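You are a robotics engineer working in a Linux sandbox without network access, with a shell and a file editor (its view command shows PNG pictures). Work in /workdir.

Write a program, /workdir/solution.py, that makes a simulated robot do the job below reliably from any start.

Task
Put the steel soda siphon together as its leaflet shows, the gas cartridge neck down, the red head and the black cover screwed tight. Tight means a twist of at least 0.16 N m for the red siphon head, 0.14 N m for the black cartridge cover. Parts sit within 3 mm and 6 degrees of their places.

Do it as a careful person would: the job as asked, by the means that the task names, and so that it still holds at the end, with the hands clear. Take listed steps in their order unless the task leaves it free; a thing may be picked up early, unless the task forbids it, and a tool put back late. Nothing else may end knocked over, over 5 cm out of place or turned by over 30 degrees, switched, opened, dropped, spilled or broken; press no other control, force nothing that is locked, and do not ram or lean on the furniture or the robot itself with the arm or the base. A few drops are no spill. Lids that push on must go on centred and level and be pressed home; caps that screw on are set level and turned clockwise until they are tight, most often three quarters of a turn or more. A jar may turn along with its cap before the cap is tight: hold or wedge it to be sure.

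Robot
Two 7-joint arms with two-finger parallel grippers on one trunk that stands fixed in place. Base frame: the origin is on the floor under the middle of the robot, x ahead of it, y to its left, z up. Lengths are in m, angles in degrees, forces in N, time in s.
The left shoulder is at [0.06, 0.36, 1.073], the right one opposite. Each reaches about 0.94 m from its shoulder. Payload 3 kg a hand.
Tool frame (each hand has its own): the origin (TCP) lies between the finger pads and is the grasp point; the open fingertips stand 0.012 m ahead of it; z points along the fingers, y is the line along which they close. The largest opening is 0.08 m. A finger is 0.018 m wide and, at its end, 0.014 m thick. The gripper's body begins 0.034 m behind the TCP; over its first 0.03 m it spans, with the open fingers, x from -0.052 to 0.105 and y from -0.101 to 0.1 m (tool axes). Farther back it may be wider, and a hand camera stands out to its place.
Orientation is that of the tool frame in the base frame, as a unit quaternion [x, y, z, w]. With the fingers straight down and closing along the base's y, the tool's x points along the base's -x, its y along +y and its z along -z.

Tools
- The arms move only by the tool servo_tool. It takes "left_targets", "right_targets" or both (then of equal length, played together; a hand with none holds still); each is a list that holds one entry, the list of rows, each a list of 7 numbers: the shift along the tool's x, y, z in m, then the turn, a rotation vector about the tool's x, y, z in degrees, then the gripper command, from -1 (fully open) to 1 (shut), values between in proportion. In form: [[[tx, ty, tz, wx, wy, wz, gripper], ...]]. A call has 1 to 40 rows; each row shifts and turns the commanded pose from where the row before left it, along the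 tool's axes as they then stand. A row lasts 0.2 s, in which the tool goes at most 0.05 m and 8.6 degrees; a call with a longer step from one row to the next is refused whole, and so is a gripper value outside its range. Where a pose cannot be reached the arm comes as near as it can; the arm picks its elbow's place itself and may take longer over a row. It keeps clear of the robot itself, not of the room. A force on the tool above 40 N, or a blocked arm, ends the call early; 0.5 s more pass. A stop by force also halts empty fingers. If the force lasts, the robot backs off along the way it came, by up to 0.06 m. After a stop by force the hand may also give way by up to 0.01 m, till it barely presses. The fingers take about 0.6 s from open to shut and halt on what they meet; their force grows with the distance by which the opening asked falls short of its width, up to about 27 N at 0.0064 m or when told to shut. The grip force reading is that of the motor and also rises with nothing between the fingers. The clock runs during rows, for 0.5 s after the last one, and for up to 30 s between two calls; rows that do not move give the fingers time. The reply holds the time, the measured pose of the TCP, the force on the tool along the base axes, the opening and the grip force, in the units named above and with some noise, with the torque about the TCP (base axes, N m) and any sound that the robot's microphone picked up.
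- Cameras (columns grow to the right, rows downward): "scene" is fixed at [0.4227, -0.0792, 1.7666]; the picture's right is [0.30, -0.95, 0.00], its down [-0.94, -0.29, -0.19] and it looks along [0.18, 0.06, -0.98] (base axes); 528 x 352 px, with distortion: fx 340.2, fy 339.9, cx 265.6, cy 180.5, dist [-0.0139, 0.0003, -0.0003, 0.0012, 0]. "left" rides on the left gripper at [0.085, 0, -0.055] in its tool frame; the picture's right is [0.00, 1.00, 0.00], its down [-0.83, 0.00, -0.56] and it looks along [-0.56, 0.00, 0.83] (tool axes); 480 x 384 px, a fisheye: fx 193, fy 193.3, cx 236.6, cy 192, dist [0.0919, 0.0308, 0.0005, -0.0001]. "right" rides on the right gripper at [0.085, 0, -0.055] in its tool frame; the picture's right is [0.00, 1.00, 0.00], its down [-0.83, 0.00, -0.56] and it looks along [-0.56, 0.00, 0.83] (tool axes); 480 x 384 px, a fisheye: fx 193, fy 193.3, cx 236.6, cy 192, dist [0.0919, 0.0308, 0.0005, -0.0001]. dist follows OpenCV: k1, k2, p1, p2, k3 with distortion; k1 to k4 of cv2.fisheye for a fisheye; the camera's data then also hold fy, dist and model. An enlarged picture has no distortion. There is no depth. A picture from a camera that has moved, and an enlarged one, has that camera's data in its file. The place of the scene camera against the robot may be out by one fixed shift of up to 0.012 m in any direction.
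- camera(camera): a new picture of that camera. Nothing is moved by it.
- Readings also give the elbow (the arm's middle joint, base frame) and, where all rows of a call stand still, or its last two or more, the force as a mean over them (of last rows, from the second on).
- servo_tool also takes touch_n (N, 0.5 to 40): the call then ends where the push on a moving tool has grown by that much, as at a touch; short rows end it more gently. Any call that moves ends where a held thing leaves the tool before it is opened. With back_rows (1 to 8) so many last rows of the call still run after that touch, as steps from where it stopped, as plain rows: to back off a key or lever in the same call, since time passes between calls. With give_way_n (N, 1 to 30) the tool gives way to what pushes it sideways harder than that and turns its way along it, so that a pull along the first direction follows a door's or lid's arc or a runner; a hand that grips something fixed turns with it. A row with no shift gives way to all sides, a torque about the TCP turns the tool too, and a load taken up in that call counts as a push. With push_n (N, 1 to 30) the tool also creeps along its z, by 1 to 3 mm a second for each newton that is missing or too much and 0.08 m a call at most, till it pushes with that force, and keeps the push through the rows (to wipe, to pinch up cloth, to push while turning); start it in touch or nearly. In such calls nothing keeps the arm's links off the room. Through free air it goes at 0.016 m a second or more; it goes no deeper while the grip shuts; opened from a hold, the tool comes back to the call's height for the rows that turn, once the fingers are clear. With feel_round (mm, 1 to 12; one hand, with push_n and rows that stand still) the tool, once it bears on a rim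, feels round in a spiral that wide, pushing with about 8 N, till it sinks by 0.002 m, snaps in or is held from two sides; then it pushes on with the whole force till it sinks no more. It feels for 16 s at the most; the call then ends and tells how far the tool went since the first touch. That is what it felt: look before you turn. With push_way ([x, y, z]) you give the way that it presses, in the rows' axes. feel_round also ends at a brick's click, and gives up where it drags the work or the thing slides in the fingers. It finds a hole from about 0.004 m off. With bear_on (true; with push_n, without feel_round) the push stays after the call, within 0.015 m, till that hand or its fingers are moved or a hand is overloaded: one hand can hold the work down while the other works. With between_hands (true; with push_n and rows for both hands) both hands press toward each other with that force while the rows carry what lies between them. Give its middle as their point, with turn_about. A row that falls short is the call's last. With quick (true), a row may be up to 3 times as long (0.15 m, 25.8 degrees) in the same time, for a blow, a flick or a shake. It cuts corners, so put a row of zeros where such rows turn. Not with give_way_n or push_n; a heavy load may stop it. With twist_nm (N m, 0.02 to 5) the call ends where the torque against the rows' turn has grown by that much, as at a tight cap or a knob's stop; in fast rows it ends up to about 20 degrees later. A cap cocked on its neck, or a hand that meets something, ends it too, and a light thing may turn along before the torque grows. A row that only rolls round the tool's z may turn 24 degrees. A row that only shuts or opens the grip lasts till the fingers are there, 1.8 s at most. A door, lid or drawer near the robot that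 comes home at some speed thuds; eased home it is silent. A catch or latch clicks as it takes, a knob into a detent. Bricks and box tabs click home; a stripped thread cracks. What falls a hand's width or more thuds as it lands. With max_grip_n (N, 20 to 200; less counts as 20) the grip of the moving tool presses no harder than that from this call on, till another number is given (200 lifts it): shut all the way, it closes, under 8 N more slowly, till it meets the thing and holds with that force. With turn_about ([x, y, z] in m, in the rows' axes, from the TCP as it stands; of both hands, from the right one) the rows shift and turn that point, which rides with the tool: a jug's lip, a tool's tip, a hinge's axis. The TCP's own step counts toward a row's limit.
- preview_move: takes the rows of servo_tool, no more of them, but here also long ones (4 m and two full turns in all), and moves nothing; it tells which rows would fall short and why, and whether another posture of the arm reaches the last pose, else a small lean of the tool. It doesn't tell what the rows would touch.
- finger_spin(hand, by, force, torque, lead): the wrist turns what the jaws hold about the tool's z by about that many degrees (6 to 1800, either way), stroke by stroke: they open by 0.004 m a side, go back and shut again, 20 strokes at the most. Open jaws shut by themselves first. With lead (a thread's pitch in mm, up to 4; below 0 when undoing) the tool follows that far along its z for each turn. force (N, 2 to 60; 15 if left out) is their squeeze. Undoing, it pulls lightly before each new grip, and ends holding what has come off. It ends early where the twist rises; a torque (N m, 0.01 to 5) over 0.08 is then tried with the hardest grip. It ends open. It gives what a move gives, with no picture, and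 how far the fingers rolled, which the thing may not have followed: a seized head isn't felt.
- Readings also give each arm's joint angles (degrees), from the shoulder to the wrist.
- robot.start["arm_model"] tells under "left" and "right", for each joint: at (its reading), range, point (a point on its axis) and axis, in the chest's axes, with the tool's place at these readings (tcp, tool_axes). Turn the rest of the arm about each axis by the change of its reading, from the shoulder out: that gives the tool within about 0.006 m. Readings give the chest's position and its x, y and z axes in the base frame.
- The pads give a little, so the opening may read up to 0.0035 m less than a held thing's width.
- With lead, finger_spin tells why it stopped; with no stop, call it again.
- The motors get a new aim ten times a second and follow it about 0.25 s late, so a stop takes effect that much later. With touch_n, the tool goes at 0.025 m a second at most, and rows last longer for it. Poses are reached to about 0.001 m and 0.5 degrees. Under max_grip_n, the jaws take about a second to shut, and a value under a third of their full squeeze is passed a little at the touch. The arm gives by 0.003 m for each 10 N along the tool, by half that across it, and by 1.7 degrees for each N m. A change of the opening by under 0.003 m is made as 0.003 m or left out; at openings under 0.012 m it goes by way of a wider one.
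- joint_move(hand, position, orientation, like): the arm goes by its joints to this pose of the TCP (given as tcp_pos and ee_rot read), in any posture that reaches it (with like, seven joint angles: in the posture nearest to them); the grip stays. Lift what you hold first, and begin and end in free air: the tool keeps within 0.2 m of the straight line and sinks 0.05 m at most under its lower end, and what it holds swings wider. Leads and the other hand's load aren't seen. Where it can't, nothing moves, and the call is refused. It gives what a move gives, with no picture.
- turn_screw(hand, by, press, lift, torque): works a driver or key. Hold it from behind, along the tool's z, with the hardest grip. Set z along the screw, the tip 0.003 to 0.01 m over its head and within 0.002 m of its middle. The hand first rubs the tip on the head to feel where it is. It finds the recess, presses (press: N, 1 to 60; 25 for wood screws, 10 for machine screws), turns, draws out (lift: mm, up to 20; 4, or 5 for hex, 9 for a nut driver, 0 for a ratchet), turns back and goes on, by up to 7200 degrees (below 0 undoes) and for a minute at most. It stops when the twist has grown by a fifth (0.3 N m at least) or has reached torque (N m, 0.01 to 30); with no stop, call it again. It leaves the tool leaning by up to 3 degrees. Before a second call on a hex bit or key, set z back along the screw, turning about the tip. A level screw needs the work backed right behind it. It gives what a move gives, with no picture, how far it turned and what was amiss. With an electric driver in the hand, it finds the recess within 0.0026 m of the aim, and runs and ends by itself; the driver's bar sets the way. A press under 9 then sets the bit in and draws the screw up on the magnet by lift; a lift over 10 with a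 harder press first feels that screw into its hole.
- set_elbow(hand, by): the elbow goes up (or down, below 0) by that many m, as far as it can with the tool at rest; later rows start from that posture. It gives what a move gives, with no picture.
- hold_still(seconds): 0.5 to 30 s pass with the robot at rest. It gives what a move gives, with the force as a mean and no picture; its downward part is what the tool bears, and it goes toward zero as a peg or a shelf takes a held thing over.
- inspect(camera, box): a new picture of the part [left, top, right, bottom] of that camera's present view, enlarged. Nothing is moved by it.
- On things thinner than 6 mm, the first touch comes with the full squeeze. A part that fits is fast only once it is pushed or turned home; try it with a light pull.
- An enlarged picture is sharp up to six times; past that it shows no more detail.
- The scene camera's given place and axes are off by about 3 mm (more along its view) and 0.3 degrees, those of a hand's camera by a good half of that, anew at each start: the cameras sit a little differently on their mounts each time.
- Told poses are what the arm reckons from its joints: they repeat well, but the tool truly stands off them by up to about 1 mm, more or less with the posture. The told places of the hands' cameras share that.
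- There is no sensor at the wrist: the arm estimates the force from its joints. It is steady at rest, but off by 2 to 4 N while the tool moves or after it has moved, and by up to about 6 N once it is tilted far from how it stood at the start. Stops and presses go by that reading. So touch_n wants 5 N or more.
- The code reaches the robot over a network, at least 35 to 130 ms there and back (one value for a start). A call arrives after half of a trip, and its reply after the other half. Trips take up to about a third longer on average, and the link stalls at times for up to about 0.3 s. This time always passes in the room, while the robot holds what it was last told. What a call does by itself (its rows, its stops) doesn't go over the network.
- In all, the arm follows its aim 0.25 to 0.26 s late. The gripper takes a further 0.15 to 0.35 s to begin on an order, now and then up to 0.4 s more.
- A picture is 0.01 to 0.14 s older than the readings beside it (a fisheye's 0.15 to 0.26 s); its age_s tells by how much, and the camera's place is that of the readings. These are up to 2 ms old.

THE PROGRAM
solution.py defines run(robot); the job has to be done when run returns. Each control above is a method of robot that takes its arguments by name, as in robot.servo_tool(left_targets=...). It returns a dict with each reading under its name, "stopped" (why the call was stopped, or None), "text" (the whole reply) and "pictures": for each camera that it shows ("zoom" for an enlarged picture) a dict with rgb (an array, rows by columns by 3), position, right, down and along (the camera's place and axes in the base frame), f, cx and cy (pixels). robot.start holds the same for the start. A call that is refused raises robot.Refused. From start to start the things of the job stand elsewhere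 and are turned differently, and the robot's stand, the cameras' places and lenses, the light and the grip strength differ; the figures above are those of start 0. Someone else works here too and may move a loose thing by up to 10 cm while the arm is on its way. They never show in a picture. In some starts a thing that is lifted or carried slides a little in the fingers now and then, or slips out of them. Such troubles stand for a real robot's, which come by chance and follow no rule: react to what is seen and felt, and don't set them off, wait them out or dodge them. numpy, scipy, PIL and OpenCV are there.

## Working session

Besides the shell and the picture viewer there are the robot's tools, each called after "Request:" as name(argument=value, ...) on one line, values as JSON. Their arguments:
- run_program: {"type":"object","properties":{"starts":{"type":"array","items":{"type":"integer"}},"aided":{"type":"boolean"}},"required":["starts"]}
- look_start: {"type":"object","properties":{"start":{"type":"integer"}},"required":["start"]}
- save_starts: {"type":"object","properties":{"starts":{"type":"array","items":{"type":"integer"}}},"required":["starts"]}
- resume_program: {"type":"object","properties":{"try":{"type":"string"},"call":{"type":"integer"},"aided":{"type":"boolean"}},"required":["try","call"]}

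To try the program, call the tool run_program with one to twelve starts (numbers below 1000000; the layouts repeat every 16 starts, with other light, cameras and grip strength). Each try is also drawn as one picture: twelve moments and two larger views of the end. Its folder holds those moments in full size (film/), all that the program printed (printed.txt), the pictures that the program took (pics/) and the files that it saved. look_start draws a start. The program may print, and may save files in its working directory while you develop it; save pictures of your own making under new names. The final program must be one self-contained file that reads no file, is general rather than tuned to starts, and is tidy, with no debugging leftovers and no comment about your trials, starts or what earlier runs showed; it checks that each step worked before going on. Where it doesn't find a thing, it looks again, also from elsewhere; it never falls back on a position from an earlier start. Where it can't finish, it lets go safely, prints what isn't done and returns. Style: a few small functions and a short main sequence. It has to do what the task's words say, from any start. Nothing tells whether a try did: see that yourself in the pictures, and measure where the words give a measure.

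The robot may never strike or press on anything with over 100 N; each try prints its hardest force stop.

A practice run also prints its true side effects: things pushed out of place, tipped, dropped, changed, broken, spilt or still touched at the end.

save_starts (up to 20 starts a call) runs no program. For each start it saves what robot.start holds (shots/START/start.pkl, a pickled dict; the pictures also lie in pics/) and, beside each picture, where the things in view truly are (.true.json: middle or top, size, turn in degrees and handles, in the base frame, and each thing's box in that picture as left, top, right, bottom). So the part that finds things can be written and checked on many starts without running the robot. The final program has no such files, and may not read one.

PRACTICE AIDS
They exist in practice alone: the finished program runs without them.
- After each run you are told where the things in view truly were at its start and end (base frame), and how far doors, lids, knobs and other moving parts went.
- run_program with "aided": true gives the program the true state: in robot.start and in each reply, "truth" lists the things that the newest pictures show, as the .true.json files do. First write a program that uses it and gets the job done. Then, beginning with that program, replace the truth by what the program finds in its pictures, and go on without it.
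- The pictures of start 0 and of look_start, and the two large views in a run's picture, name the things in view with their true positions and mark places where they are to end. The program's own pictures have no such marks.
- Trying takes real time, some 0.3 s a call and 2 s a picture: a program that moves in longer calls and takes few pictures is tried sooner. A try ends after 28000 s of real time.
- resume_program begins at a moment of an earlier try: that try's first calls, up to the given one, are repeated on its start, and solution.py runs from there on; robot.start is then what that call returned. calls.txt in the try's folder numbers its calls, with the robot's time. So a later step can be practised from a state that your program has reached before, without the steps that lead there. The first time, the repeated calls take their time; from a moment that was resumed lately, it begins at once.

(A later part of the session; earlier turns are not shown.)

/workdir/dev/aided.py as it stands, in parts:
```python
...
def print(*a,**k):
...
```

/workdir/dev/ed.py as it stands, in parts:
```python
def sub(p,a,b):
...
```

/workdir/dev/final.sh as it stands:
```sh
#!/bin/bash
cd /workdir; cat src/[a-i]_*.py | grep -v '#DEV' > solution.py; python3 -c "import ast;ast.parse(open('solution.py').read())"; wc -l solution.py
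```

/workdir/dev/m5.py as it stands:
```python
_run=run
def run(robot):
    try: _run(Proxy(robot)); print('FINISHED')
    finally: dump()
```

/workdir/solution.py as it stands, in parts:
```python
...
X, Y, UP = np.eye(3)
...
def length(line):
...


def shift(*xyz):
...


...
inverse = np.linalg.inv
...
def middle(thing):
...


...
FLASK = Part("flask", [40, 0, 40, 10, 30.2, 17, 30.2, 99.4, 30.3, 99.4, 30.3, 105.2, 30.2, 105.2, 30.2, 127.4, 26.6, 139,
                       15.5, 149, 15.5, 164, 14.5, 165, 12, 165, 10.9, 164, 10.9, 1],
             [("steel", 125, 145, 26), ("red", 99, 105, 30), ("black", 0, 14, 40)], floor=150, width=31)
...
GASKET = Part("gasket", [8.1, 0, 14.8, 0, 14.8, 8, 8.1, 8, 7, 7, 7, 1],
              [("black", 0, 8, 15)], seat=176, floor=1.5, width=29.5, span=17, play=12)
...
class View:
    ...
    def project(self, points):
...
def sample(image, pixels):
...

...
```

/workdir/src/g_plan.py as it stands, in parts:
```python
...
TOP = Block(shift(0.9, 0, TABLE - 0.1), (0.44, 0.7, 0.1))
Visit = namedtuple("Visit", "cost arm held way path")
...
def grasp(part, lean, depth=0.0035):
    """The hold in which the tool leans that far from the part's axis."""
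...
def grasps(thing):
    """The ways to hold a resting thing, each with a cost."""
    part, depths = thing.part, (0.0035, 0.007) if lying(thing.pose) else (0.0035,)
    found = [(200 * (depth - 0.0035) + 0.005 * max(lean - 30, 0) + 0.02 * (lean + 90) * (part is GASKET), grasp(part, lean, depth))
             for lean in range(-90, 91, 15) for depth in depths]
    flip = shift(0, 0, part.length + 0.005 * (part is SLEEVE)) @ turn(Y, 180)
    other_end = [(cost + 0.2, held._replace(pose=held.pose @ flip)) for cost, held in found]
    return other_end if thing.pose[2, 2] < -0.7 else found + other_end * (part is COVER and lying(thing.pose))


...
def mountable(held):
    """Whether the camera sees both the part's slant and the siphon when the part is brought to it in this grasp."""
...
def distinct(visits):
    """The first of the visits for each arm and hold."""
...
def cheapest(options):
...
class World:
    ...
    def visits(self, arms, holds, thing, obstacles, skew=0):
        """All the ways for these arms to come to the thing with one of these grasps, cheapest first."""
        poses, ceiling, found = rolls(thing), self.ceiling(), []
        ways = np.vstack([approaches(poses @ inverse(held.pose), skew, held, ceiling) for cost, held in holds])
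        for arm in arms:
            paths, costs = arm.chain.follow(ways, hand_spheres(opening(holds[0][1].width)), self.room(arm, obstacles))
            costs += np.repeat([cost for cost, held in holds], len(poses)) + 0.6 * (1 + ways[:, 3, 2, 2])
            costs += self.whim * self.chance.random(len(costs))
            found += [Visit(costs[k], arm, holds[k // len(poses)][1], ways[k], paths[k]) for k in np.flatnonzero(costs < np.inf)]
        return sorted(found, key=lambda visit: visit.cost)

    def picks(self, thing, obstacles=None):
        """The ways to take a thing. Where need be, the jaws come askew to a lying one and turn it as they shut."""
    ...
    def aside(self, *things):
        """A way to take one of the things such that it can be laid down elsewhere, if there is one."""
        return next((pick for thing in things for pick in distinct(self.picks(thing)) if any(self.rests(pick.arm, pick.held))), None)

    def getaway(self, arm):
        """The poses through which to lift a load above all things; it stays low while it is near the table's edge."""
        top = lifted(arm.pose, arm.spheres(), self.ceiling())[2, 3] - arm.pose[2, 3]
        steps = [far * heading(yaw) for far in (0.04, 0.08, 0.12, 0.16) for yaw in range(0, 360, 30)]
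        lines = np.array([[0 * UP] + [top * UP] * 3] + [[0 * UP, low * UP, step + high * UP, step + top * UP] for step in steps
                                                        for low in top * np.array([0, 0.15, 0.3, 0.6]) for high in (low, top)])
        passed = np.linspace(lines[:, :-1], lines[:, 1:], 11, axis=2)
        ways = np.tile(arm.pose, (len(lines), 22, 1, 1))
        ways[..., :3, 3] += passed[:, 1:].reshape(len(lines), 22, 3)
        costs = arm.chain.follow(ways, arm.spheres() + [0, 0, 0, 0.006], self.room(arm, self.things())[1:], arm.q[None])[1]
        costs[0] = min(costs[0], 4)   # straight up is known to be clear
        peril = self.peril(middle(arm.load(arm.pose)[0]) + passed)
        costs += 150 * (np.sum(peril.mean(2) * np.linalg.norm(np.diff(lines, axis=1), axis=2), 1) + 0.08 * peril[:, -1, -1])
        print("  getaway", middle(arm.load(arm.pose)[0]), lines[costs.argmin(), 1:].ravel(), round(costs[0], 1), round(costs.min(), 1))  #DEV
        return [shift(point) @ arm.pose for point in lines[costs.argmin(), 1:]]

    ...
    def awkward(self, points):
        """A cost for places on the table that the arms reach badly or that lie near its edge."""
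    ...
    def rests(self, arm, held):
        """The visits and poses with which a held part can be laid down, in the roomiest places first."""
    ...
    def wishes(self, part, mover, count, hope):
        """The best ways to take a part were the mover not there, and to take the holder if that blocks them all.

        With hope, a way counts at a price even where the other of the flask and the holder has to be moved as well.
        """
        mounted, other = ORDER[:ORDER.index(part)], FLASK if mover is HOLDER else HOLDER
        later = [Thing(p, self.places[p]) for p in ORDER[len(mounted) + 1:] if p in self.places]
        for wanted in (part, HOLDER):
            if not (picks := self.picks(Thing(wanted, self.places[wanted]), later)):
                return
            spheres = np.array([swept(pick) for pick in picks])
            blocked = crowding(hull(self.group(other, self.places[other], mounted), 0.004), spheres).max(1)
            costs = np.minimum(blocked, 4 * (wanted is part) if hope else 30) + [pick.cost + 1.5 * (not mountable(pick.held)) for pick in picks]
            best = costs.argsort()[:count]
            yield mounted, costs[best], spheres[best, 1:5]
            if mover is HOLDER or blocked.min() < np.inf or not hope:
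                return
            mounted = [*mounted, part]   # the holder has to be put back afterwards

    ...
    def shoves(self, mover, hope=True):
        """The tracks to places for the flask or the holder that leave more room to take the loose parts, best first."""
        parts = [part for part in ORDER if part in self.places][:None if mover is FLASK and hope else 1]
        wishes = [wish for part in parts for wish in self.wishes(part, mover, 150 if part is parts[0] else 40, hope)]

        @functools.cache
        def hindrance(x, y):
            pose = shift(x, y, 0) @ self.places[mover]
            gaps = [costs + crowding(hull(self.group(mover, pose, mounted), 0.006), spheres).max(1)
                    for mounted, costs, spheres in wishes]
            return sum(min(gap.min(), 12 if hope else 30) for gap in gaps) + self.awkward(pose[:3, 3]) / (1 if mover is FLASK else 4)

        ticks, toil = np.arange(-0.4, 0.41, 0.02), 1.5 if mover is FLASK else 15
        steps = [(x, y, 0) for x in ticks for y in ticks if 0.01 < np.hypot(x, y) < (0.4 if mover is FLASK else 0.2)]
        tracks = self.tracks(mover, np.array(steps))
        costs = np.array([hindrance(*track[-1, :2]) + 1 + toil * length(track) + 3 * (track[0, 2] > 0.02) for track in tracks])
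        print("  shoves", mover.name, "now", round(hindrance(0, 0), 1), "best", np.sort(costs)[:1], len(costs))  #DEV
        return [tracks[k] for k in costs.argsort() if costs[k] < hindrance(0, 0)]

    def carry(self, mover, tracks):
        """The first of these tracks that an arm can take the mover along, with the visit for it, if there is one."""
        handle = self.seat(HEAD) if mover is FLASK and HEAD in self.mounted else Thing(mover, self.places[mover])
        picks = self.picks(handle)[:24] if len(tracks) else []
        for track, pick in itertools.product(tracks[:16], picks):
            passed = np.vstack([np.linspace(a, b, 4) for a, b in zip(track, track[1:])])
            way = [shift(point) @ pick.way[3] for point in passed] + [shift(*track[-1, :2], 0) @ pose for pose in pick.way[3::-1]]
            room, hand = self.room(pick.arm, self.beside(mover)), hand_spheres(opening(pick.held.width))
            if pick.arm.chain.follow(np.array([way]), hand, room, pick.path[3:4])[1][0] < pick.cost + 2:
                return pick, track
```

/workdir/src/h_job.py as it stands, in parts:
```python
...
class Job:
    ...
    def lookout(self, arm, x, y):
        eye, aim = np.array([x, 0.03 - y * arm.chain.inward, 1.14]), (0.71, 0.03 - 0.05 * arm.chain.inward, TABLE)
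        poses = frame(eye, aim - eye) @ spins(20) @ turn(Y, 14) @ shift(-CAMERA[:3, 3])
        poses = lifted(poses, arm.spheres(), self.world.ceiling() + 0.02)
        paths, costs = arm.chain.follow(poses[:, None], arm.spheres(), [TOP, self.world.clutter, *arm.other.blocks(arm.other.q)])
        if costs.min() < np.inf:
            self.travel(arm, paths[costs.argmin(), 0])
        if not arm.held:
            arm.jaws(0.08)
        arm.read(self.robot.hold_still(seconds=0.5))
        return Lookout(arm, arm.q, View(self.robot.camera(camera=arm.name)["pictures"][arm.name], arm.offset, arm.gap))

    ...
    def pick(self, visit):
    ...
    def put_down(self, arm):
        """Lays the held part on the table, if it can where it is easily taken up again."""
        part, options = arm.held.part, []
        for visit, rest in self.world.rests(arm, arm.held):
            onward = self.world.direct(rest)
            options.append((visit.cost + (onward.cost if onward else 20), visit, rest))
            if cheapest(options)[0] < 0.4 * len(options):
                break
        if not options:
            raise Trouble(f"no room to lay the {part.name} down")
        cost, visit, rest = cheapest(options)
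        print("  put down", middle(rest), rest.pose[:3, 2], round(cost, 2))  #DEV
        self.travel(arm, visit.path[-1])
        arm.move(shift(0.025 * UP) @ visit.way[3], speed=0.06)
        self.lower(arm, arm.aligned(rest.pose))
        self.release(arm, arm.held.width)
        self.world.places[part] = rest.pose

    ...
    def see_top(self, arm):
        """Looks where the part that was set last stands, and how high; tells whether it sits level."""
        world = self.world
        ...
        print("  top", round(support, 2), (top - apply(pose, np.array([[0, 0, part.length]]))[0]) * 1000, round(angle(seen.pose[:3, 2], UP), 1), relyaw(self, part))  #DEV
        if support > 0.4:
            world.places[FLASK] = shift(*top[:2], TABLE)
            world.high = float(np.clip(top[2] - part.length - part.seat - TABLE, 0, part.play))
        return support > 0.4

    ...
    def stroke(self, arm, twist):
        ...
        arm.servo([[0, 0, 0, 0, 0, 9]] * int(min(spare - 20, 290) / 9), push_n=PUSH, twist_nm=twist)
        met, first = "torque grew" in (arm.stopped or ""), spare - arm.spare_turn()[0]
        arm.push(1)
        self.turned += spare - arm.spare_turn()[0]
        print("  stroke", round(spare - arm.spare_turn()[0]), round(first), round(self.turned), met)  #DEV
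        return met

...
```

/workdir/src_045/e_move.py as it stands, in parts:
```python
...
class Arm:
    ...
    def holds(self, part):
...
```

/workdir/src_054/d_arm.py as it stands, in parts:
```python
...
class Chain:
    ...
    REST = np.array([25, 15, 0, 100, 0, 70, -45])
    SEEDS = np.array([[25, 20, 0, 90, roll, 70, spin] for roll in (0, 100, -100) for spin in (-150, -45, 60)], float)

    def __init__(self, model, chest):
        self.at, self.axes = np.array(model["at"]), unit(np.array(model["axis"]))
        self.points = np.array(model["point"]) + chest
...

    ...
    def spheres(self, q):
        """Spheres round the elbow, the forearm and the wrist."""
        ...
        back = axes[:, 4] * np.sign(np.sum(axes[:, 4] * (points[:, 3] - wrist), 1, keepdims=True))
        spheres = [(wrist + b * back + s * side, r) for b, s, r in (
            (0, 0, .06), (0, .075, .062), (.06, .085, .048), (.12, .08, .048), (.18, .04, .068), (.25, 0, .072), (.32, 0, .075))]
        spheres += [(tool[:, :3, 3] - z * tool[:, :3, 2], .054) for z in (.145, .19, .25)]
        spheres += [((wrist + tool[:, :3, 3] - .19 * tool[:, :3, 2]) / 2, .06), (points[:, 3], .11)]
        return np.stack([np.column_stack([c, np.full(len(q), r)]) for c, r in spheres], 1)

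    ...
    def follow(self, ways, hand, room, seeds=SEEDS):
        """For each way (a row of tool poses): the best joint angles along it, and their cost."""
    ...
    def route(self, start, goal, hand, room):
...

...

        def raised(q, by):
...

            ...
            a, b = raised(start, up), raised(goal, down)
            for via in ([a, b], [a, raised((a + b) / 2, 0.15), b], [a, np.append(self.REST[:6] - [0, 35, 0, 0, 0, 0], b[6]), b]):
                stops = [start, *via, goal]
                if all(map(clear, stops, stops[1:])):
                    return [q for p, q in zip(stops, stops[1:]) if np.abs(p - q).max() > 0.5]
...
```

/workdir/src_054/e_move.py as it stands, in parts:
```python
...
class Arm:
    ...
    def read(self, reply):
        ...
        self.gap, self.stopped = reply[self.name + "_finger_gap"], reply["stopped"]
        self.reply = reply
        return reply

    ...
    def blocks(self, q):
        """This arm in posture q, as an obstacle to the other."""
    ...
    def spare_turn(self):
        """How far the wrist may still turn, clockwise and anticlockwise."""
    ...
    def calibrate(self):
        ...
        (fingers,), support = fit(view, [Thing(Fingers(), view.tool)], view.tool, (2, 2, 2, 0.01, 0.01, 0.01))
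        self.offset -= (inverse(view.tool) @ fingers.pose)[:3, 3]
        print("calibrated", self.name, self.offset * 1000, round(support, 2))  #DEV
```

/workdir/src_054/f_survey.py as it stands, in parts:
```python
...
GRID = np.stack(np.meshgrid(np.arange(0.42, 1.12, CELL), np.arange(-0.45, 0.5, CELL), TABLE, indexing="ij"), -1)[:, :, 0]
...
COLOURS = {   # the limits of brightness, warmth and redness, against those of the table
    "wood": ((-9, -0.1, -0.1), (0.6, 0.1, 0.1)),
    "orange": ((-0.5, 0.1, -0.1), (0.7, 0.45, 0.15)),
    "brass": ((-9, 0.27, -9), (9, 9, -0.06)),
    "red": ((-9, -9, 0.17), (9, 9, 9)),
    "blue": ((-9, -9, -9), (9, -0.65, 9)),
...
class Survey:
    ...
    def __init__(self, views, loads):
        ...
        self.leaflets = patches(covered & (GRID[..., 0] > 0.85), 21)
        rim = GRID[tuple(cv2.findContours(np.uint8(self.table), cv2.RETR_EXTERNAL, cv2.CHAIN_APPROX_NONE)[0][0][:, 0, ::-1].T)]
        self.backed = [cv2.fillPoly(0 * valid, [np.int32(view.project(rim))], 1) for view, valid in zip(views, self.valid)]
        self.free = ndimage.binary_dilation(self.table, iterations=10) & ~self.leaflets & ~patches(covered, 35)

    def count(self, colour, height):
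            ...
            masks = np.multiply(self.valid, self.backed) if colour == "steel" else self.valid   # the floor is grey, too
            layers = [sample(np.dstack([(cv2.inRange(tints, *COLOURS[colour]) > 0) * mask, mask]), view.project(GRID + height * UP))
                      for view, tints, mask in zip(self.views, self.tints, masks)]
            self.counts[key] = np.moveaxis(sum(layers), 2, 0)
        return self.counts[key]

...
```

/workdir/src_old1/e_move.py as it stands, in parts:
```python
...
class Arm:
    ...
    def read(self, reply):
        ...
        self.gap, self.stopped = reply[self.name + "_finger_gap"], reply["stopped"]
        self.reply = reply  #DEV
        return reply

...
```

```bash
cd /workdir; cat > /tmp/e.py <<'E'
import sys; sys.path.insert(0,'dev')
from ed import sub
p='src/d_arm.py'
sub(p,'''        spheres = [(wrist + b * back + s * side, r) for b, s, r in (
            (0, 0, .06), (0, .075, .062), (.06, .085, .048), (.12, .08, .048), (.18, .04, .068), (.25, 0, .072), (.32, 0, .075))]
        spheres += [(tool[:, :3, 3] - z * tool[:, :3, 2], .054) for z in (.145, .19, .25)]
        spheres += [((wrist + tool[:, :3, 3] - .19 * tool[:, :3, 2]) / 2, .06), (points[:, 3], .11)]
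''','''        spheres = [(wrist + b * back + s * side, r) for b, s, r in self.FOREARM]
        spheres += [(tool[:, :3, 3] - z * tool[:, :3, 2], 0.054) for z in (0.145, 0.19, 0.25)]
        spheres += [((wrist + tool[:, :3, 3] - 0.19 * tool[:, :3, 2]) / 2, 0.06), (points[:, 3], 0.11)]
''')
sub(p,'''for spin in (-150, -45, 60)], float)
''','''for spin in (-150, -45, 60)], float)
    FOREARM = np.array([[0, 0, 60], [0, 75, 62], [60, 85, 48], [120, 80, 48], [180, 40, 68], [250, 0, 72],
                        [320, 0, 75]]) / 1000   # spheres: how far behind and beside the wrist, and their radius
''')
sub(p,'''            for via in ([a, b], [a, raised((a + b) / 2, 0.15), b], [a, np.append(self.REST[:6] - [0, 35, 0, 0, 0, 0], b[6]), b]):
                stops = [start, *via, goal]
''','''            drawn_in = np.append(self.REST[:6] - [0, 35, 0, 0, 0, 0], b[6])
            for via in ([], [raised((a + b) / 2, 0.15)], [drawn_in]):
                stops = [start, a, *via, b, goal]
''')
p='src/e_move.py'
sub(p,'''        self.reply = reply
''','''        self.reply = reply  #DEV
''')
sub(p,'''        self.offset -= (inverse(view.tool) @ fingers.pose)[:3, 3]
''','''        if support > 0.4:
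            self.offset -= (inverse(view.tool) @ fingers.pose)[:3, 3]
''')
p='src/f_survey.py'
sub(p,'''        rim = GRID[tuple(cv2.findContours(np.uint8(self.table), cv2.RETR_EXTERNAL, cv2.CHAIN_APPROX_NONE)[0][0][:, 0, ::-1].T)]
''','''        contours, _ = cv2.findContours(np.uint8(self.table), cv2.RETR_EXTERNAL, cv2.CHAIN_APPROX_NONE)
        rim = GRID[tuple(contours[0][:, 0, ::-1].T)]
''')
sub(p,'''            layers = [sample(np.dstack([(cv2.inRange(tints, *COLOURS[colour]) > 0) * mask, mask]), view.project(GRID + height * UP))
                      for view, tints, mask in zip(self.views, self.tints, masks)]
''','''            images = [np.dstack([(cv2.inRange(tints, *COLOURS[colour]) > 0) * mask, mask])
                      for tints, mask in zip(self.tints, masks)]
            layers = [sample(image, view.project(GRID + height * UP)) for view, image in zip(self.views, images)]
''')
p='src/g_plan.py'
sub(p,'''    found = [(200 * (depth - 0.0035) + 0.005 * max(lean - 30, 0) + 0.02 * (lean + 90) * (part is GASKET), grasp(part, lean, depth))
             for lean in range(-90, 91, 15) for depth in depths]
''','''    found = [(200 * (depth - 0.0035) + 0.005 * max(lean - 30, 0) + 0.02 * (lean + 90) * (part is GASKET),
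              grasp(part, lean, depth)) for lean in range(-90, 91, 15) for depth in depths]
''')
sub(p,'''            found += [Visit(costs[k], arm, holds[k // len(poses)][1], ways[k], paths[k]) for k in np.flatnonzero(costs < np.inf)]
''','''            found += [Visit(costs[k], arm, holds[k // len(poses)][1], ways[k], paths[k])
                      for k in np.flatnonzero(costs < np.inf)]
''')
sub(p,'''        return next((pick for thing in things for pick in distinct(self.picks(thing)) if any(self.rests(pick.arm, pick.held))), None)
''','''        picks = (pick for thing in things for pick in distinct(self.picks(thing)))
        return next((pick for pick in picks if any(self.rests(pick.arm, pick.held))), None)
''')
sub(p,'''        lines = np.array([[0 * UP] + [top * UP] * 3] + [[0 * UP, low * UP, step + high * UP, step + top * UP] for step in steps
                                                        for low in top * np.array([0, 0.15, 0.3, 0.6]) for high in (low, top)])
''','''        detours = [[0 * UP, low * UP, step + high * UP, step + top * UP]
                   for step in steps for low in top * np.array([0, 0.15, 0.3, 0.6]) for high in (low, top)]
        lines = np.array([[0 * UP] + [top * UP] * 3] + detours)
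''')
sub(p,'''            costs = np.minimum(blocked, 4 * (wanted is part) if hope else 30) + [pick.cost + 1.5 * (not mountable(pick.held)) for pick in picks]
''','''            costs = np.minimum(blocked, 4 * (wanted is part) if hope else 30)
            costs += [pick.cost + 1.5 * (not mountable(pick.held)) for pick in picks]
''')
sub(p,'''            return sum(min(gap.min(), 12 if hope else 30) for gap in gaps) + self.awkward(pose[:3, 3]) / (1 if mover is FLASK else 4)
''','''            blocking = sum(min(gap.min(), 12 if hope else 30) for gap in gaps)
            return blocking + self.awkward(pose[:3, 3]) / (1 if mover is FLASK else 4)
''')
sub(p,'''        costs = np.array([hindrance(*track[-1, :2]) + 1 + toil * length(track) + 3 * (track[0, 2] > 0.02) for track in tracks])
''','''        costs = np.array([hindrance(*track[-1, :2]) + 1 + toil * length(track) + 3 * (track[0, 2] > 0.02)
                          for track in tracks])
''')
sub(p,'''            way = [shift(point) @ pick.way[3] for point in passed] + [shift(*track[-1, :2], 0) @ pose for pose in pick.way[3::-1]]
''','''            way = [shift(point) @ pick.way[3] for point in passed] + list(shift(*track[-1, :2], 0) @ pick.way[3::-1])
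''')
p='src/h_job.py'
sub(p,'''        paths, costs = arm.chain.follow(poses[:, None], arm.spheres(), [TOP, self.world.clutter, *arm.other.blocks(arm.other.q)])
''','''        room = [TOP, self.world.clutter, *arm.other.blocks(arm.other.q)]
        paths, costs = arm.chain.follow(poses[:, None], arm.spheres(), room)
''')
sub(p,'''        cost, visit, rest = cheapest(options)
        print("  put down", middle(rest), rest.pose[:3, 2], round(cost, 2))  #DEV''','''        _, visit, rest = cheapest(options)
        print("  put down", middle(rest), rest.pose[:3, 2], round(_, 2))  #DEV''')
sub(p,'''        met, first = "torque grew" in (arm.stopped or ""), spare - arm.spare_turn()[0]
''','''        met = "torque grew" in (arm.stopped or "")
''')
sub(p,'''round(first), round(self.turned), met)''','''round(self.turned), met)''')
E
python3 /tmp/e.py; dev/final.sh; awk 'length>125{print FNR": "$0}' solution.py; grep -h calibrated runs/04[78]*/log.txt runs/05[0346]*/log.txt | awk '{print $NF}' | sort -n | head -3; cd dev; timeout 500 python3 t42.py 83 91
```

```text
1490 solution.py
0.65
0.68
0.68
83 L3 flask[-12.  -8.] <8|2.5> eeve: l0/2.0 tube: l-30/1.7 sket: r-45/4.1 head: l-90/3.3 alve: l-15/3.2 idge: flask[10. 10.] <18|0.7> r30/1.0 over: l45/4.1 59s
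91 L11 flask[ 0. -4.] <19|2.4> eeve: r15/1.9 tube: l30/1.8 sket: tube [-6. -4.] l-30/5.3 head: tube [4. 4.] aside head w24 90/2.8>3.9 l-75/2.7 alve: r-30/1.6 idge: r-15/0.8 over: aside over w32 90/1.1>4.5 r-90/3.8 53s
```

```bash
cd /workdir; dev/final.sh; cp solution.py dev/final_057.py; rm -rf src_057; cp -r src src_057; grep -c "truth\|open(" solution.py
```

```text
1490 solution.py
0
```

Request:
run_program(starts=[112,113,114,115,116,117,118,119])

```text
start 112: the program ran to its end; ended at 1568 s after 999 calls; force stops 0; side effects: none; picture: runs/057_start112/film.png
truly, at the start (base frame, m): steel siphon flask middle [0.619, -0.069, 0.822], turned 106.0 degrees; white level sleeve middle [0.736, 0.046, 0.864], turned -88.0 degrees; blue riser tube middle [0.792, 0.048, 0.824], turned -88.0 degrees; siphon gasket middle [0.758, -0.229, 0.744], turned 133.0 degrees; brass gas valve middle [0.541, -0.176, 0.756], turned 177.0 degrees; gas cartridge middle [0.618, 0.142, 0.773], turned -106.0 degrees; red siphon head middle [0.788, -0.126, 0.76], turned 85.0 degrees; black cartridge cover middle [0.538, -0.056, 0.756], turned -92.0 degrees; empanada middle [0.597, 0.275, 0.759], turned -86.0 degrees; empanada middle [0.68, 0.275, 0.759], turned -93.0 degrees; baking tray middle [0.675, 0.275, 0.745], turned -90.0 degrees; tube holder middle [0.764, 0.047, 0.81], turned -88.0 degrees; empanada middle [0.763, 0.275, 0.759], turned -88.0 degrees; empanada box inner wall middle [0.675, 0.393, 0.741], turned to 0.0 degrees (shut 90.0, open 0.0); empanada box wall top middle [0.675, 0.418, 0.741], turned to -0.0 degrees (shut 90.0, open 0.0); empanada box left front ear middle [0.546, 0.442, 0.741], turned to -0.0 degrees (shut 90.0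, open 0.0)
truly, at the end (base frame, m): steel siphon flask middle [0.685, 0.004, 0.822], turned -50.0 degrees; red siphon head middle [0.685, 0.007, 0.925], turned -97.0 degrees; black cartridge cover middle [0.685, 0.004, 0.984], turned -24.0 degrees; empanada box left front ear middle [0.546, 0.442, 0.741], turned to -0.0 degrees (shut 90.0, open 0.0); empanada box left side middle [0.546, 0.543, 0.741], turned to 0.0 degrees (shut 90.0, open 0.0)
truly, parts that move: empanada box inner wall turns from 90 (shut) to 0 (open) degrees: 0 at the start, 0 to 0 on the way, 0 at the end; empanada box wall top turns from 90 (shut) to 0 (open) degrees: -0 at the start, -0 to -0 on the way, -0 at the end; empanada box left front ear turns from 90 (shut) to 0 (open) degrees: -0 at the start, -0 to -0 on the way, -0 at the end; empanada box front wall turns from 90 (shut) to 0 (open) degrees: -0 at the start, -0 to -0 on the way, -0 at the end; empanada box left side turns from 90 (shut) to 0 (open) degrees: 0 at the start, 0 to 0 on the way, 0 at the end; empanada box right front ear turns from 90 (shut) to 0 (open) degrees: -0 at the start, -0 to -0 on the way, -0 at the end
Trouble: the red head does not get tight
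Trouble: stopped in row 10 (left hand): the held thing left the tool; the commanded pose is now the measured one
Trouble: the black cover does not get tight

start 113: the program ran to its end; ended at 1143 s after 685 calls; force stops 0; side effects: none; picture: runs/057_start113/film.png
truly, at the start (base frame, m): steel siphon flask middle [0.741, 0.052, 0.822], turned -168.0 degrees; white level sleeve middle [0.758, 0.164, 0.864], turned -95.0 degrees; blue riser tube middle [0.814, 0.159, 0.824], turned -95.0 degrees; siphon gasket middle [0.743, 0.256, 0.744], turned 14.0 degrees; brass gas valve middle [0.631, -0.097, 0.756], turned 44.0 degrees; gas cartridge middle [0.886, 0.183, 0.773], turned 83.0 degrees; red siphon head middle [0.624, 0.079, 0.772], turned -74.0 degrees; black cartridge cover middle [0.878, 0.05, 0.756], turned 33.0 degrees; empanada middle [0.697, 0.375, 0.759], turned -86.0 degrees; empanada middle [0.78, 0.375, 0.759], turned -93.0 degrees; tube holder middle [0.786, 0.161, 0.81], turned -95.0 degrees; baking tray middle [0.775, 0.375, 0.745], turned -90.0 degrees; empanada middle [0.863, 0.375, 0.759], turned -88.0 degrees; empanada box left front ear middle [0.646, 0.542, 0.741], turned to -0.0 degrees (shut 90.0, open 0.0); empanada box inner wall middle [0.775, 0.493, 0.741], turned to 0.0 degrees (shut 90.0, open 0.0); cartridge holder middle [0.755, -0.065, 0.753], turned -90.0 degrees
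truly, at the end (base frame, m): steel siphon flask middle [0.66, 0.17, 0.822], turned 172.0 degrees; brass gas valve middle [0.659, 0.17, 0.951], turned 85.0 degrees; gas cartridge middle [0.66, 0.17, 0.98], turned 97.0 degrees; red siphon head middle [0.66, 0.173, 0.925], turned -106.0 degrees; black cartridge cover middle [0.66, 0.17, 0.984], turned -9.0 degrees
truly, parts that move: empanada box left front ear turns from 90 (shut) to 0 (open) degrees: -0 at the start, -0 to -0 on the way, -0 at the end; empanada box inner wall turns from 90 (shut) to 0 (open) degrees: 0 at the start, 0 to 0 on the way, 0 at the end; empanada box wall top turns from 90 (shut) to 0 (open) degrees: -0 at the start, -0 to -0 on the way, -0 at the end; empanada box front wall turns from 90 (shut) to 0 (open) degrees: -0 at the start, -0 to -0 on the way, -0 at the end
Trouble: the siphon is not where it was

start 114: the program ran to its end; ended at 947 s after 557 calls; force stops 0; side effects: none; picture: runs/057_start114/film.png
truly, at the start (base frame, m): steel siphon flask middle [0.715, 0.042, 0.822], turned -87.0 degrees; white level sleeve middle [0.747, 0.194, 0.864], turned -105.0 degrees; blue riser tube middle [0.801, 0.179, 0.824], turned -105.0 degrees; siphon gasket middle [0.798, 0.075, 0.744], turned 173.0 degrees; brass gas valve middle [0.603, 0.257, 0.756], turned 75.0 degrees; gas cartridge middle [0.854, 0.07, 0.773], turned 26.0 degrees; red siphon head middle [0.605, 0.128, 0.76], turned -144.0 degrees; black cartridge cover middle [0.803, -0.068, 0.756], turned 179.0 degrees; cartridge holder middle [0.705, -0.065, 0.753], turned -90.0 degrees; empanada middle [0.647, 0.375, 0.759], turned -86.0 degrees; empanada middle [0.73, 0.375, 0.759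], turned -93.0 degrees; empanada box left front ear middle [0.596, 0.542, 0.741], turned to -0.0 degrees (shut 90.0, open 0.0); baking tray middle [0.725, 0.375, 0.745], turned -90.0 degrees; empanada box inner wall middle [0.725, 0.493, 0.741], turned to 0.0 degrees (shut 90.0, open 0.0); empanada box wall top middle [0.725, 0.518, 0.741], turned to -0.0 degrees (shut 90.0, open 0.0); tube holder middle [0.774, 0.187, 0.81], turned -105.0 degrees
truly, at the end (base frame, m): steel siphon flask middle [0.653, 0.185, 0.822], turned 174.0 degrees; white level sleeve middle [0.654, 0.184, 0.889], turned 109.0 degrees; blue riser tube middle [0.654, 0.185, 0.858], turned 111.0 degrees; siphon gasket middle [0.654, 0.184, 0.92], turned 118.0 degrees; brass gas valve middle [0.654, 0.185, 0.951], turned 20.0 degrees; gas cartridge middle [0.654, 0.184, 0.98], turned 0.0 degrees; red siphon head middle [0.656, 0.183, 0.925], turned 147.0 degrees; black cartridge cover middle [0.653, 0.185, 0.984], turned -116.0 degrees; empanada box left front ear middle [0.596, 0.542, 0.741], turned to -0.0 degrees (shut 90.0, open 0.0); empanada middle [0.647, 0.375, 0.759], turned -86.0 degrees
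truly, parts that move: empanada box left front ear turns from 90 (shut) to 0 (open) degrees: -0 at the start, -0 to -0 on the way, -0 at the end; empanada box inner wall turns from 90 (shut) to 0 (open) degrees: 0 at the start, 0 to 0 on the way, 0 at the end; empanada box wall top turns from 90 (shut) to 0 (open) degrees: -0 at the start, -0 to -0 on the way, -0 at the end; empanada box front wall turns from 90 (shut) to 0 (open) degrees: -0 at the start, -0 to -0 on the way, -0 at the end

start 115: the program ran to its end; ended at 847 s after 533 calls; force stops 0; side effects: none; picture: runs/057_start115/film.png
truly, at the start (base frame, m): steel siphon flask middle [0.677, 0.096, 0.822], turned 23.0 degrees; white level sleeve middle [0.733, 0.208, 0.864], turned -89.0 degrees; blue riser tube middle [0.789, 0.209, 0.824], turned -89.0 degrees; siphon gasket middle [0.751, -0.095, 0.744], turned -176.0 degrees; brass gas valve middle [0.811, 0.074, 0.756], turned 162.0 degrees; gas cartridge middle [0.783, 0.025, 0.773], turned 71.0 degrees; red siphon head middle [0.547, 0.13, 0.76], turned -171.0 degrees; black cartridge cover middle [0.605, 0.236, 0.756], turned 65.0 degrees; cartridge holder middle [0.655, -0.015, 0.753], turned -90.0 degrees; empanada middle [0.597, 0.425, 0.759], turned -86.0 degrees; empanada middle [0.68, 0.425, 0.759], turned -93.0 degrees
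truly, at the end (base frame, m): steel siphon flask middle [0.569, 0.028, 0.822], turned -88.0 degrees; white level sleeve middle [0.57, 0.028, 0.889], turned 111.0 degrees; blue riser tube middle [0.57, 0.028, 0.858], turned 174.0 degrees; siphon gasket middle [0.57, 0.027, 0.92], turned 101.0 degrees; brass gas valve middle [0.57, 0.027, 0.951], turned 66.0 degrees; gas cartridge middle [0.57, 0.028, 0.98], turned 55.0 degrees; red siphon head middle [0.567, 0.026, 0.925], turned 51.0 degrees; black cartridge cover middle [0.569, 0.028, 0.984], turned 44.0 degrees; empanada middle [0.597, 0.425, 0.759], turned -86.0 degrees; empanada box left front ear middle [0.546, 0.592, 0.741], turned to -0.0 degrees (shut 90.0, open 0.0)
truly, parts that move: empanada box inner wall turns from 90 (shut) to 0 (open) degrees: 0 at the start, 0 to 0 on the way, 0 at the end; empanada box left front ear turns from 90 (shut) to 0 (open) degrees: -0 at the start, -0 to -0 on the way, -0 at the end; empanada box wall top turns from 90 (shut) to 0 (open) degrees: -0 at the start, -0 to -0 on the way, -0 at the end; empanada box front wall turns from 90 (shut) to 0 (open) degrees: -0 at the start, -0 to -0 on the way, -0 at the end

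start 116: the program ran to its end; ended at 770 s after 623 calls; force stops 0; side effects: none; picture: runs/057_start116/film.png
truly, at the start (base frame, m): steel siphon flask middle [0.758, -0.093, 0.822], turned -93.0 degrees; white level sleeve middle [0.69, 0.036, 0.864], turned -61.0 degrees; blue riser tube middle [0.739, 0.062, 0.824], turned -61.0 degrees; siphon gasket middle [0.568, 0.03, 0.744], turned 82.0 degrees; brass gas valve middle [0.872, 0.007, 0.756], turned -16.0 degrees; gas cartridge middle [0.561, -0.055, 0.773], turned 160.0 degrees; red siphon head middle [0.609, -0.143, 0.76], turned -93.0 degrees; black cartridge cover middle [0.797, -0.175, 0.756], turned 177.0 degrees; empanada middle [0.647, 0.225, 0.759], turned -86.0 degrees; cartridge holder middle [0.705, -0.215, 0.753], turned -90.0 degrees; empanada middle [0.73, 0.225, 0.759], turned -93.0 degrees; empanada box left front ear middle [0.596, 0.392, 0.741], turned to -0.0 degrees (shut 90.0, open 0.0); baking tray middle [0.725, 0.225, 0.745], turned -90.0 degrees; tube holder middle [0.714, 0.049, 0.81], turned -61.0 degrees; empanada box inner wall middle [0.725, 0.343, 0.741], turned to 0.0 degrees (shut 90.0, open 0.0); empanada box wall top middle [0.725, 0.368, 0.741], turned to -0.0 degrees (shut 90.0, open 0.0)
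truly, at the end (base frame, m): steel siphon flask middle [0.618, -0.253, 0.822], turned -93.0 degrees; white level sleeve middle [0.618, -0.253, 0.889], turned -41.0 degrees; blue riser tube middle [0.618, -0.252, 0.858], turned -68.0 degrees; siphon gasket middle [0.568, 0.03, 0.744], turned 82.0 degrees; brass gas valve middle [0.872, 0.007, 0.756], turned -16.0 degrees; gas cartridge middle [0.561, -0.055, 0.773], turned 160.0 degrees; red siphon head middle [0.609, -0.143, 0.76], turned -93.0 degrees; black cartridge cover middle [0.797, -0.175, 0.756], turned 177.0 degrees; empanada box left front ear middle [0.596, 0.392, 0.741], turned to -0.0 degrees (shut 90.0, open 0.0); empanada box left side middle [0.596, 0.493, 0.741], turned to 0.0 degrees (shut 90.0, open 0.0)
truly, parts that move: empanada box left front ear turns from 90 (shut) to 0 (open) degrees: -0 at the start, -0 to -0 on the way, -0 at the end; empanada box inner wall turns from 90 (shut) to 0 (open) degrees: 0 at the start, 0 to 0 on the way, 0 at the end; empanada box wall top turns from 90 (shut) to 0 (open) degrees: -0 at the start, -0 to -0 on the way, -0 at the end; empanada box front wall turns from 90 (shut) to 0 (open) degrees: -0 at the start, -0 to -0 on the way, -0 at the end; empanada box left side turns from 90 (shut) to 0 (open) degrees: 0 at the start, 0 to 0 on the way, 0 at the end
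Trouble: the fingers did not close on the blue riser tube
Trouble: the fingers did not close on the blue riser tube
Trouble: the fingers did not close on the blue riser tube
Trouble: the fingers did not close on the blue riser tube
Trouble: the fingers did not close on the blue riser tube
Trouble: the fingers did not close on the blue riser tube
Trouble: the fingers did not close on the blue riser tube
Trouble: the fingers did not close on the blue riser tube
Stopped: the fingers did not close on the blue riser tube
Not done: the blue riser tube is not in its place
Not done: the gasket is not in its place
Not done: the red head is not in its place
Not done: the brass valve is not in its place
Not done: the gas cartridge is not in its place
Not done: the black cover is not in its place

start 117: the program ran to its end; ended at 1058 s after 653 calls; force stops 0; side effects: none; picture: runs/057_start117/film.png
truly, at the start (base frame, m): steel siphon flask middle [0.745, 0.031, 0.822], turned -160.0 degrees; white level sleeve middle [0.777, 0.173, 0.864], turned -77.0 degrees; blue riser tube middle [0.831, 0.186, 0.824], turned -77.0 degrees; siphon gasket middle [0.771, -0.084, 0.744], turned 113.0 degrees; brass gas valve middle [0.723, -0.128, 0.756], turned -162.0 degrees; gas cartridge middle [0.81, -0.149, 0.773], turned -111.0 degrees; red siphon head middle [0.664, 0.147, 0.76], turned 174.0 degrees; black cartridge cover middle [0.839, 0.017, 0.756], turned -95.0 degrees; empanada middle [0.647, 0.375, 0.759], turned -86.0 degrees; empanada middle [0.73, 0.375, 0.759], turned -93.0 degrees; baking tray middle [0.725, 0.375, 0.745], turned -90.0 degrees; cartridge holder middle [0.705, -0.065, 0.753], turned -90.0 degrees; tube holder middle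 [0.804, 0.179, 0.81], turned -77.0 degrees; empanada box left front ear middle [0.596, 0.542, 0.741], turned to -0.0 degrees (shut 90.0, open 0.0); empanada middle [0.813, 0.375, 0.759], turned -88.0 degrees; empanada box inner wall middle [0.725, 0.493, 0.741], turned to 0.0 degrees (shut 90.0, open 0.0)
truly, at the end (base frame, m): steel siphon flask middle [0.687, 0.048, 0.822], turned 93.0 degrees; white level sleeve middle [0.687, 0.048, 0.889], turned 177.0 degrees; blue riser tube middle [0.687, 0.048, 0.858], turned 153.0 degrees; siphon gasket middle [0.687, 0.047, 0.92], turned 13.0 degrees; brass gas valve middle [0.687, 0.049, 0.951], turned -165.0 degrees; gas cartridge middle [0.688, 0.049, 0.98], turned -142.0 degrees; red siphon head middle [0.685, 0.046, 0.925], turned 46.0 degrees; black cartridge cover middle [0.687, 0.048, 0.984], turned 108.0 degrees; empanada box left front ear middle [0.596, 0.542, 0.741], turned to -0.0 degrees (shut 90.0, open 0.0); empanada middle [0.647, 0.375, 0.759], turned -86.0 degrees
truly, parts that move: empanada box left front ear turns from 90 (shut) to 0 (open) degrees: -0 at the start, -0 to -0 on the way, -0 at the end; empanada box inner wall turns from 90 (shut) to 0 (open) degrees: 0 at the start, 0 to 0 on the way, 0 at the end; empanada box wall top turns from 90 (shut) to 0 (open) degrees: -0 at the start, -0 to -0 on the way, -0 at the end

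start 118: the program ran to its end; ended at 945 s after 609 calls; force stops 1, the hardest at 40 N; side effects: none; picture: runs/057_start118/film.png
truly, at the start (base frame, m): steel siphon flask middle [0.58, 0.02, 0.822], turned -88.0 degrees; white level sleeve middle [0.715, 0.217, 0.864], turned -106.0 degrees; blue riser tube middle [0.769, 0.202, 0.824], turned -106.0 degrees; siphon gasket middle [0.724, 0.066, 0.744], turned -24.0 degrees; brass gas valve middle [0.709, -0.065, 0.756], turned -19.0 degrees; gas cartridge middle [0.663, 0.075, 0.773], turned 44.0 degrees; red siphon head middle [0.594, 0.141, 0.76], turned -82.0 degrees; black cartridge cover middle [0.601, 0.242, 0.756], turned 12.0 degrees; empanada middle [0.597, 0.375, 0.759], turned -86.0 degrees; empanada middle [0.68, 0.375, 0.759], turned -93.0 degrees; tube holder middle [0.742, 0.209, 0.81], turned -106.0 degrees; baking tray middle [0.675, 0.375, 0.745], turned -90.0 degrees; empanada middle [0.763, 0.375, 0.759], turned -88.0 degrees; empanada box inner wall middle [0.675, 0.493, 0.741], turned to 0.0 degrees (shut 90.0, open 0.0); empanada box wall top middle [0.675, 0.518, 0.741], turned to -0.0 degrees (shut 90.0, open 0.0); empanada box left front ear middle [0.546, 0.542, 0.741], turned to -0.0 degrees (shut 90.0, open 0.0)
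truly, at the end (base frame, m): steel siphon flask middle [0.58, -0.063, 0.822], turned -176.0 degrees; white level sleeve middle [0.581, -0.063, 0.889], turned 122.0 degrees; blue riser tube middle [0.581, -0.063, 0.858], turned 124.0 degrees; siphon gasket middle [0.58, -0.063, 0.92], turned -154.0 degrees; brass gas valve middle [0.58, -0.063, 0.951], turned -101.0 degrees; gas cartridge middle [0.58, -0.064, 0.98], turned 9.0 degrees; red siphon head middle [0.583, -0.064, 0.925], turned 157.0 degrees; black cartridge cover middle [0.58, -0.063, 0.984], turned -179.0 degrees; empanada middle [0.597, 0.375, 0.759], turned -86.0 degrees; empanada box left front ear middle [0.546, 0.542, 0.741], turned to -0.0 degrees (shut 90.0, open 0.0)
truly, parts that move: empanada box inner wall turns from 90 (shut) to 0 (open) degrees: 0 at the start, 0 to 0 on the way, 0 at the end; empanada box wall top turns from 90 (shut) to 0 (open) degrees: -0 at the start, -0 to -0 on the way, -0 at the end; empanada box left front ear turns from 90 (shut) to 0 (open) degrees: -0 at the start, -0 to -0 on the way, -0 at the end; empanada box front wall turns from 90 (shut) to 0 (open) degrees: -0 at the start, -0 to -0 on the way, -0 at the end
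Trouble: the gasket does not go in

start 119: the program ran to its end; ended at 1079 s after 676 calls; force stops 0; side effects: none; picture: runs/057_start119/film.png
truly, at the start (base frame, m): steel siphon flask middle [0.688, -0.073, 0.822], turned 82.0 degrees; white level sleeve middle [0.637, 0.112, 0.864], turned -94.0 degrees; blue riser tube middle [0.692, 0.108, 0.824], turned -94.0 degrees; siphon gasket middle [0.608, -0.209, 0.744], turned 41.0 degrees; brass gas valve middle [0.832, -0.033, 0.756], turned -166.0 degrees; gas cartridge middle [0.734, -0.248, 0.773], turned -114.0 degrees; red siphon head middle [0.542, 0.059, 0.76], turned -83.0 degrees; black cartridge cover middle [0.823, -0.123, 0.756], turned 144.0 degrees; tube holder middle [0.664, 0.11, 0.81], turned -94.0 degrees; empanada middle [0.647, 0.275, 0.759], turned -86.0 degrees; cartridge holder middle [0.705, -0.165, 0.753], turned -90.0 degrees; empanada middle [0.73, 0.275, 0.759], turned -93.0 degrees; baking tray middle [0.725, 0.275, 0.745], turned -90.0 degrees; empanada box left front ear middle [0.596, 0.442, 0.741], turned to -0.0 degrees (shut 90.0, open 0.0)
truly, at the end (base frame, m): steel siphon flask middle [0.672, 0.013, 0.822], turned -36.0 degrees; white level sleeve middle [0.672, 0.012, 0.889], turned 135.0 degrees; blue riser tube middle [0.672, 0.012, 0.857], turned 150.0 degrees; brass gas valve middle [0.672, 0.012, 0.951], turned 156.0 degrees; gas cartridge middle [0.673, 0.012, 0.98], turned 153.0 degrees; red siphon head middle [0.673, 0.01, 0.925], turned 112.0 degrees; black cartridge cover middle [0.672, 0.012, 0.984], turned -133.0 degrees; empanada box left front ear middle [0.596, 0.442, 0.741], turned to -0.0 degrees (shut 90.0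, open 0.0); empanada box left side middle [0.596, 0.543, 0.741], turned to 0.0 degrees (shut 90.0, open 0.0)
truly, parts that move: empanada box left front ear turns from 90 (shut) to 0 (open) degrees: -0 at the start, -0 to -0 on the way, -0 at the end; empanada box inner wall turns from 90 (shut) to 0 (open) degrees: 0 at the start, 0 to 0 on the way, 0 at the end; empanada box left side turns from 90 (shut) to 0 (open) degrees: 0 at the start, 0 to 0 on the way, 0 at the end; empanada box wall top turns from 90 (shut) to 0 (open) degrees: -0 at the start, -0 to -0 on the way, -0 at the end; empanada box front wall turns from 90 (shut) to 0 (open) degrees: -0 at the start, -0 to -0 on the way, -0 at the end
```

```bash
cd /workdir; ls; ls runs | tail -20; ls runs/057_start116; cat runs/057_start116/printed.txt; wc -l src/*; cat dev/dev.sh dev/final.sh
```

```text
dev
pics
runs
shots
solution.py
src
src_043
src_045
src_054
src_057
src_old1
src_old2
start0
054_start106
054_start109
054_start97
054_start98
054_start99
055_start109
056_start101
056_start102
056_start103
056_start108
056_start110
056_start96
057_start112
057_start113
057_start114
057_start115
057_start116
057_start117
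057_start118
057_start119
calls.txt
film
film.png
pics
printed.txt
solution.py
Trouble: the fingers did not close on the blue riser tube
Trouble: the fingers did not close on the blue riser tube
Trouble: the fingers did not close on the blue riser tube
Trouble: the fingers did not close on the blue riser tube
Trouble: the fingers did not close on the blue riser tube
Trouble: the fingers did not close on the blue riser tube
Trouble: the fingers did not close on the blue riser tube
Trouble: the fingers did not close on the blue riser tube
Stopped: the fingers did not close on the blue riser tube
Not done: the blue riser tube is not in its place
Not done: the gasket is not in its place
Not done: the red head is not in its place
Not done: the brass valve is not in its place
Not done: the gas cartridge is not in its place
Not done: the black cover is not in its place
  101 src/a_geom.py
  115 src/b_parts.py
  117 src/c_see.py
  148 src/d_arm.py
  115 src/e_move.py
  123 src/f_survey.py
  309 src/g_plan.py
  470 src/h_job.py
   17 src/i_main.py
 1515 total
#!/bin/bash
cd /workdir; cat src/[a-i]_*.py dev/aided.py dev/m5.py > solution.py; python3 -c "import ast;ast.parse(open('solution.py').read())"
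#!/bin/bash
cd /workdir; cat src/[a-i]_*.py | grep -v '#DEV' > solution.py; python3 -c "import ast;ast.parse(open('solution.py').read())"; wc -l solution.py
```

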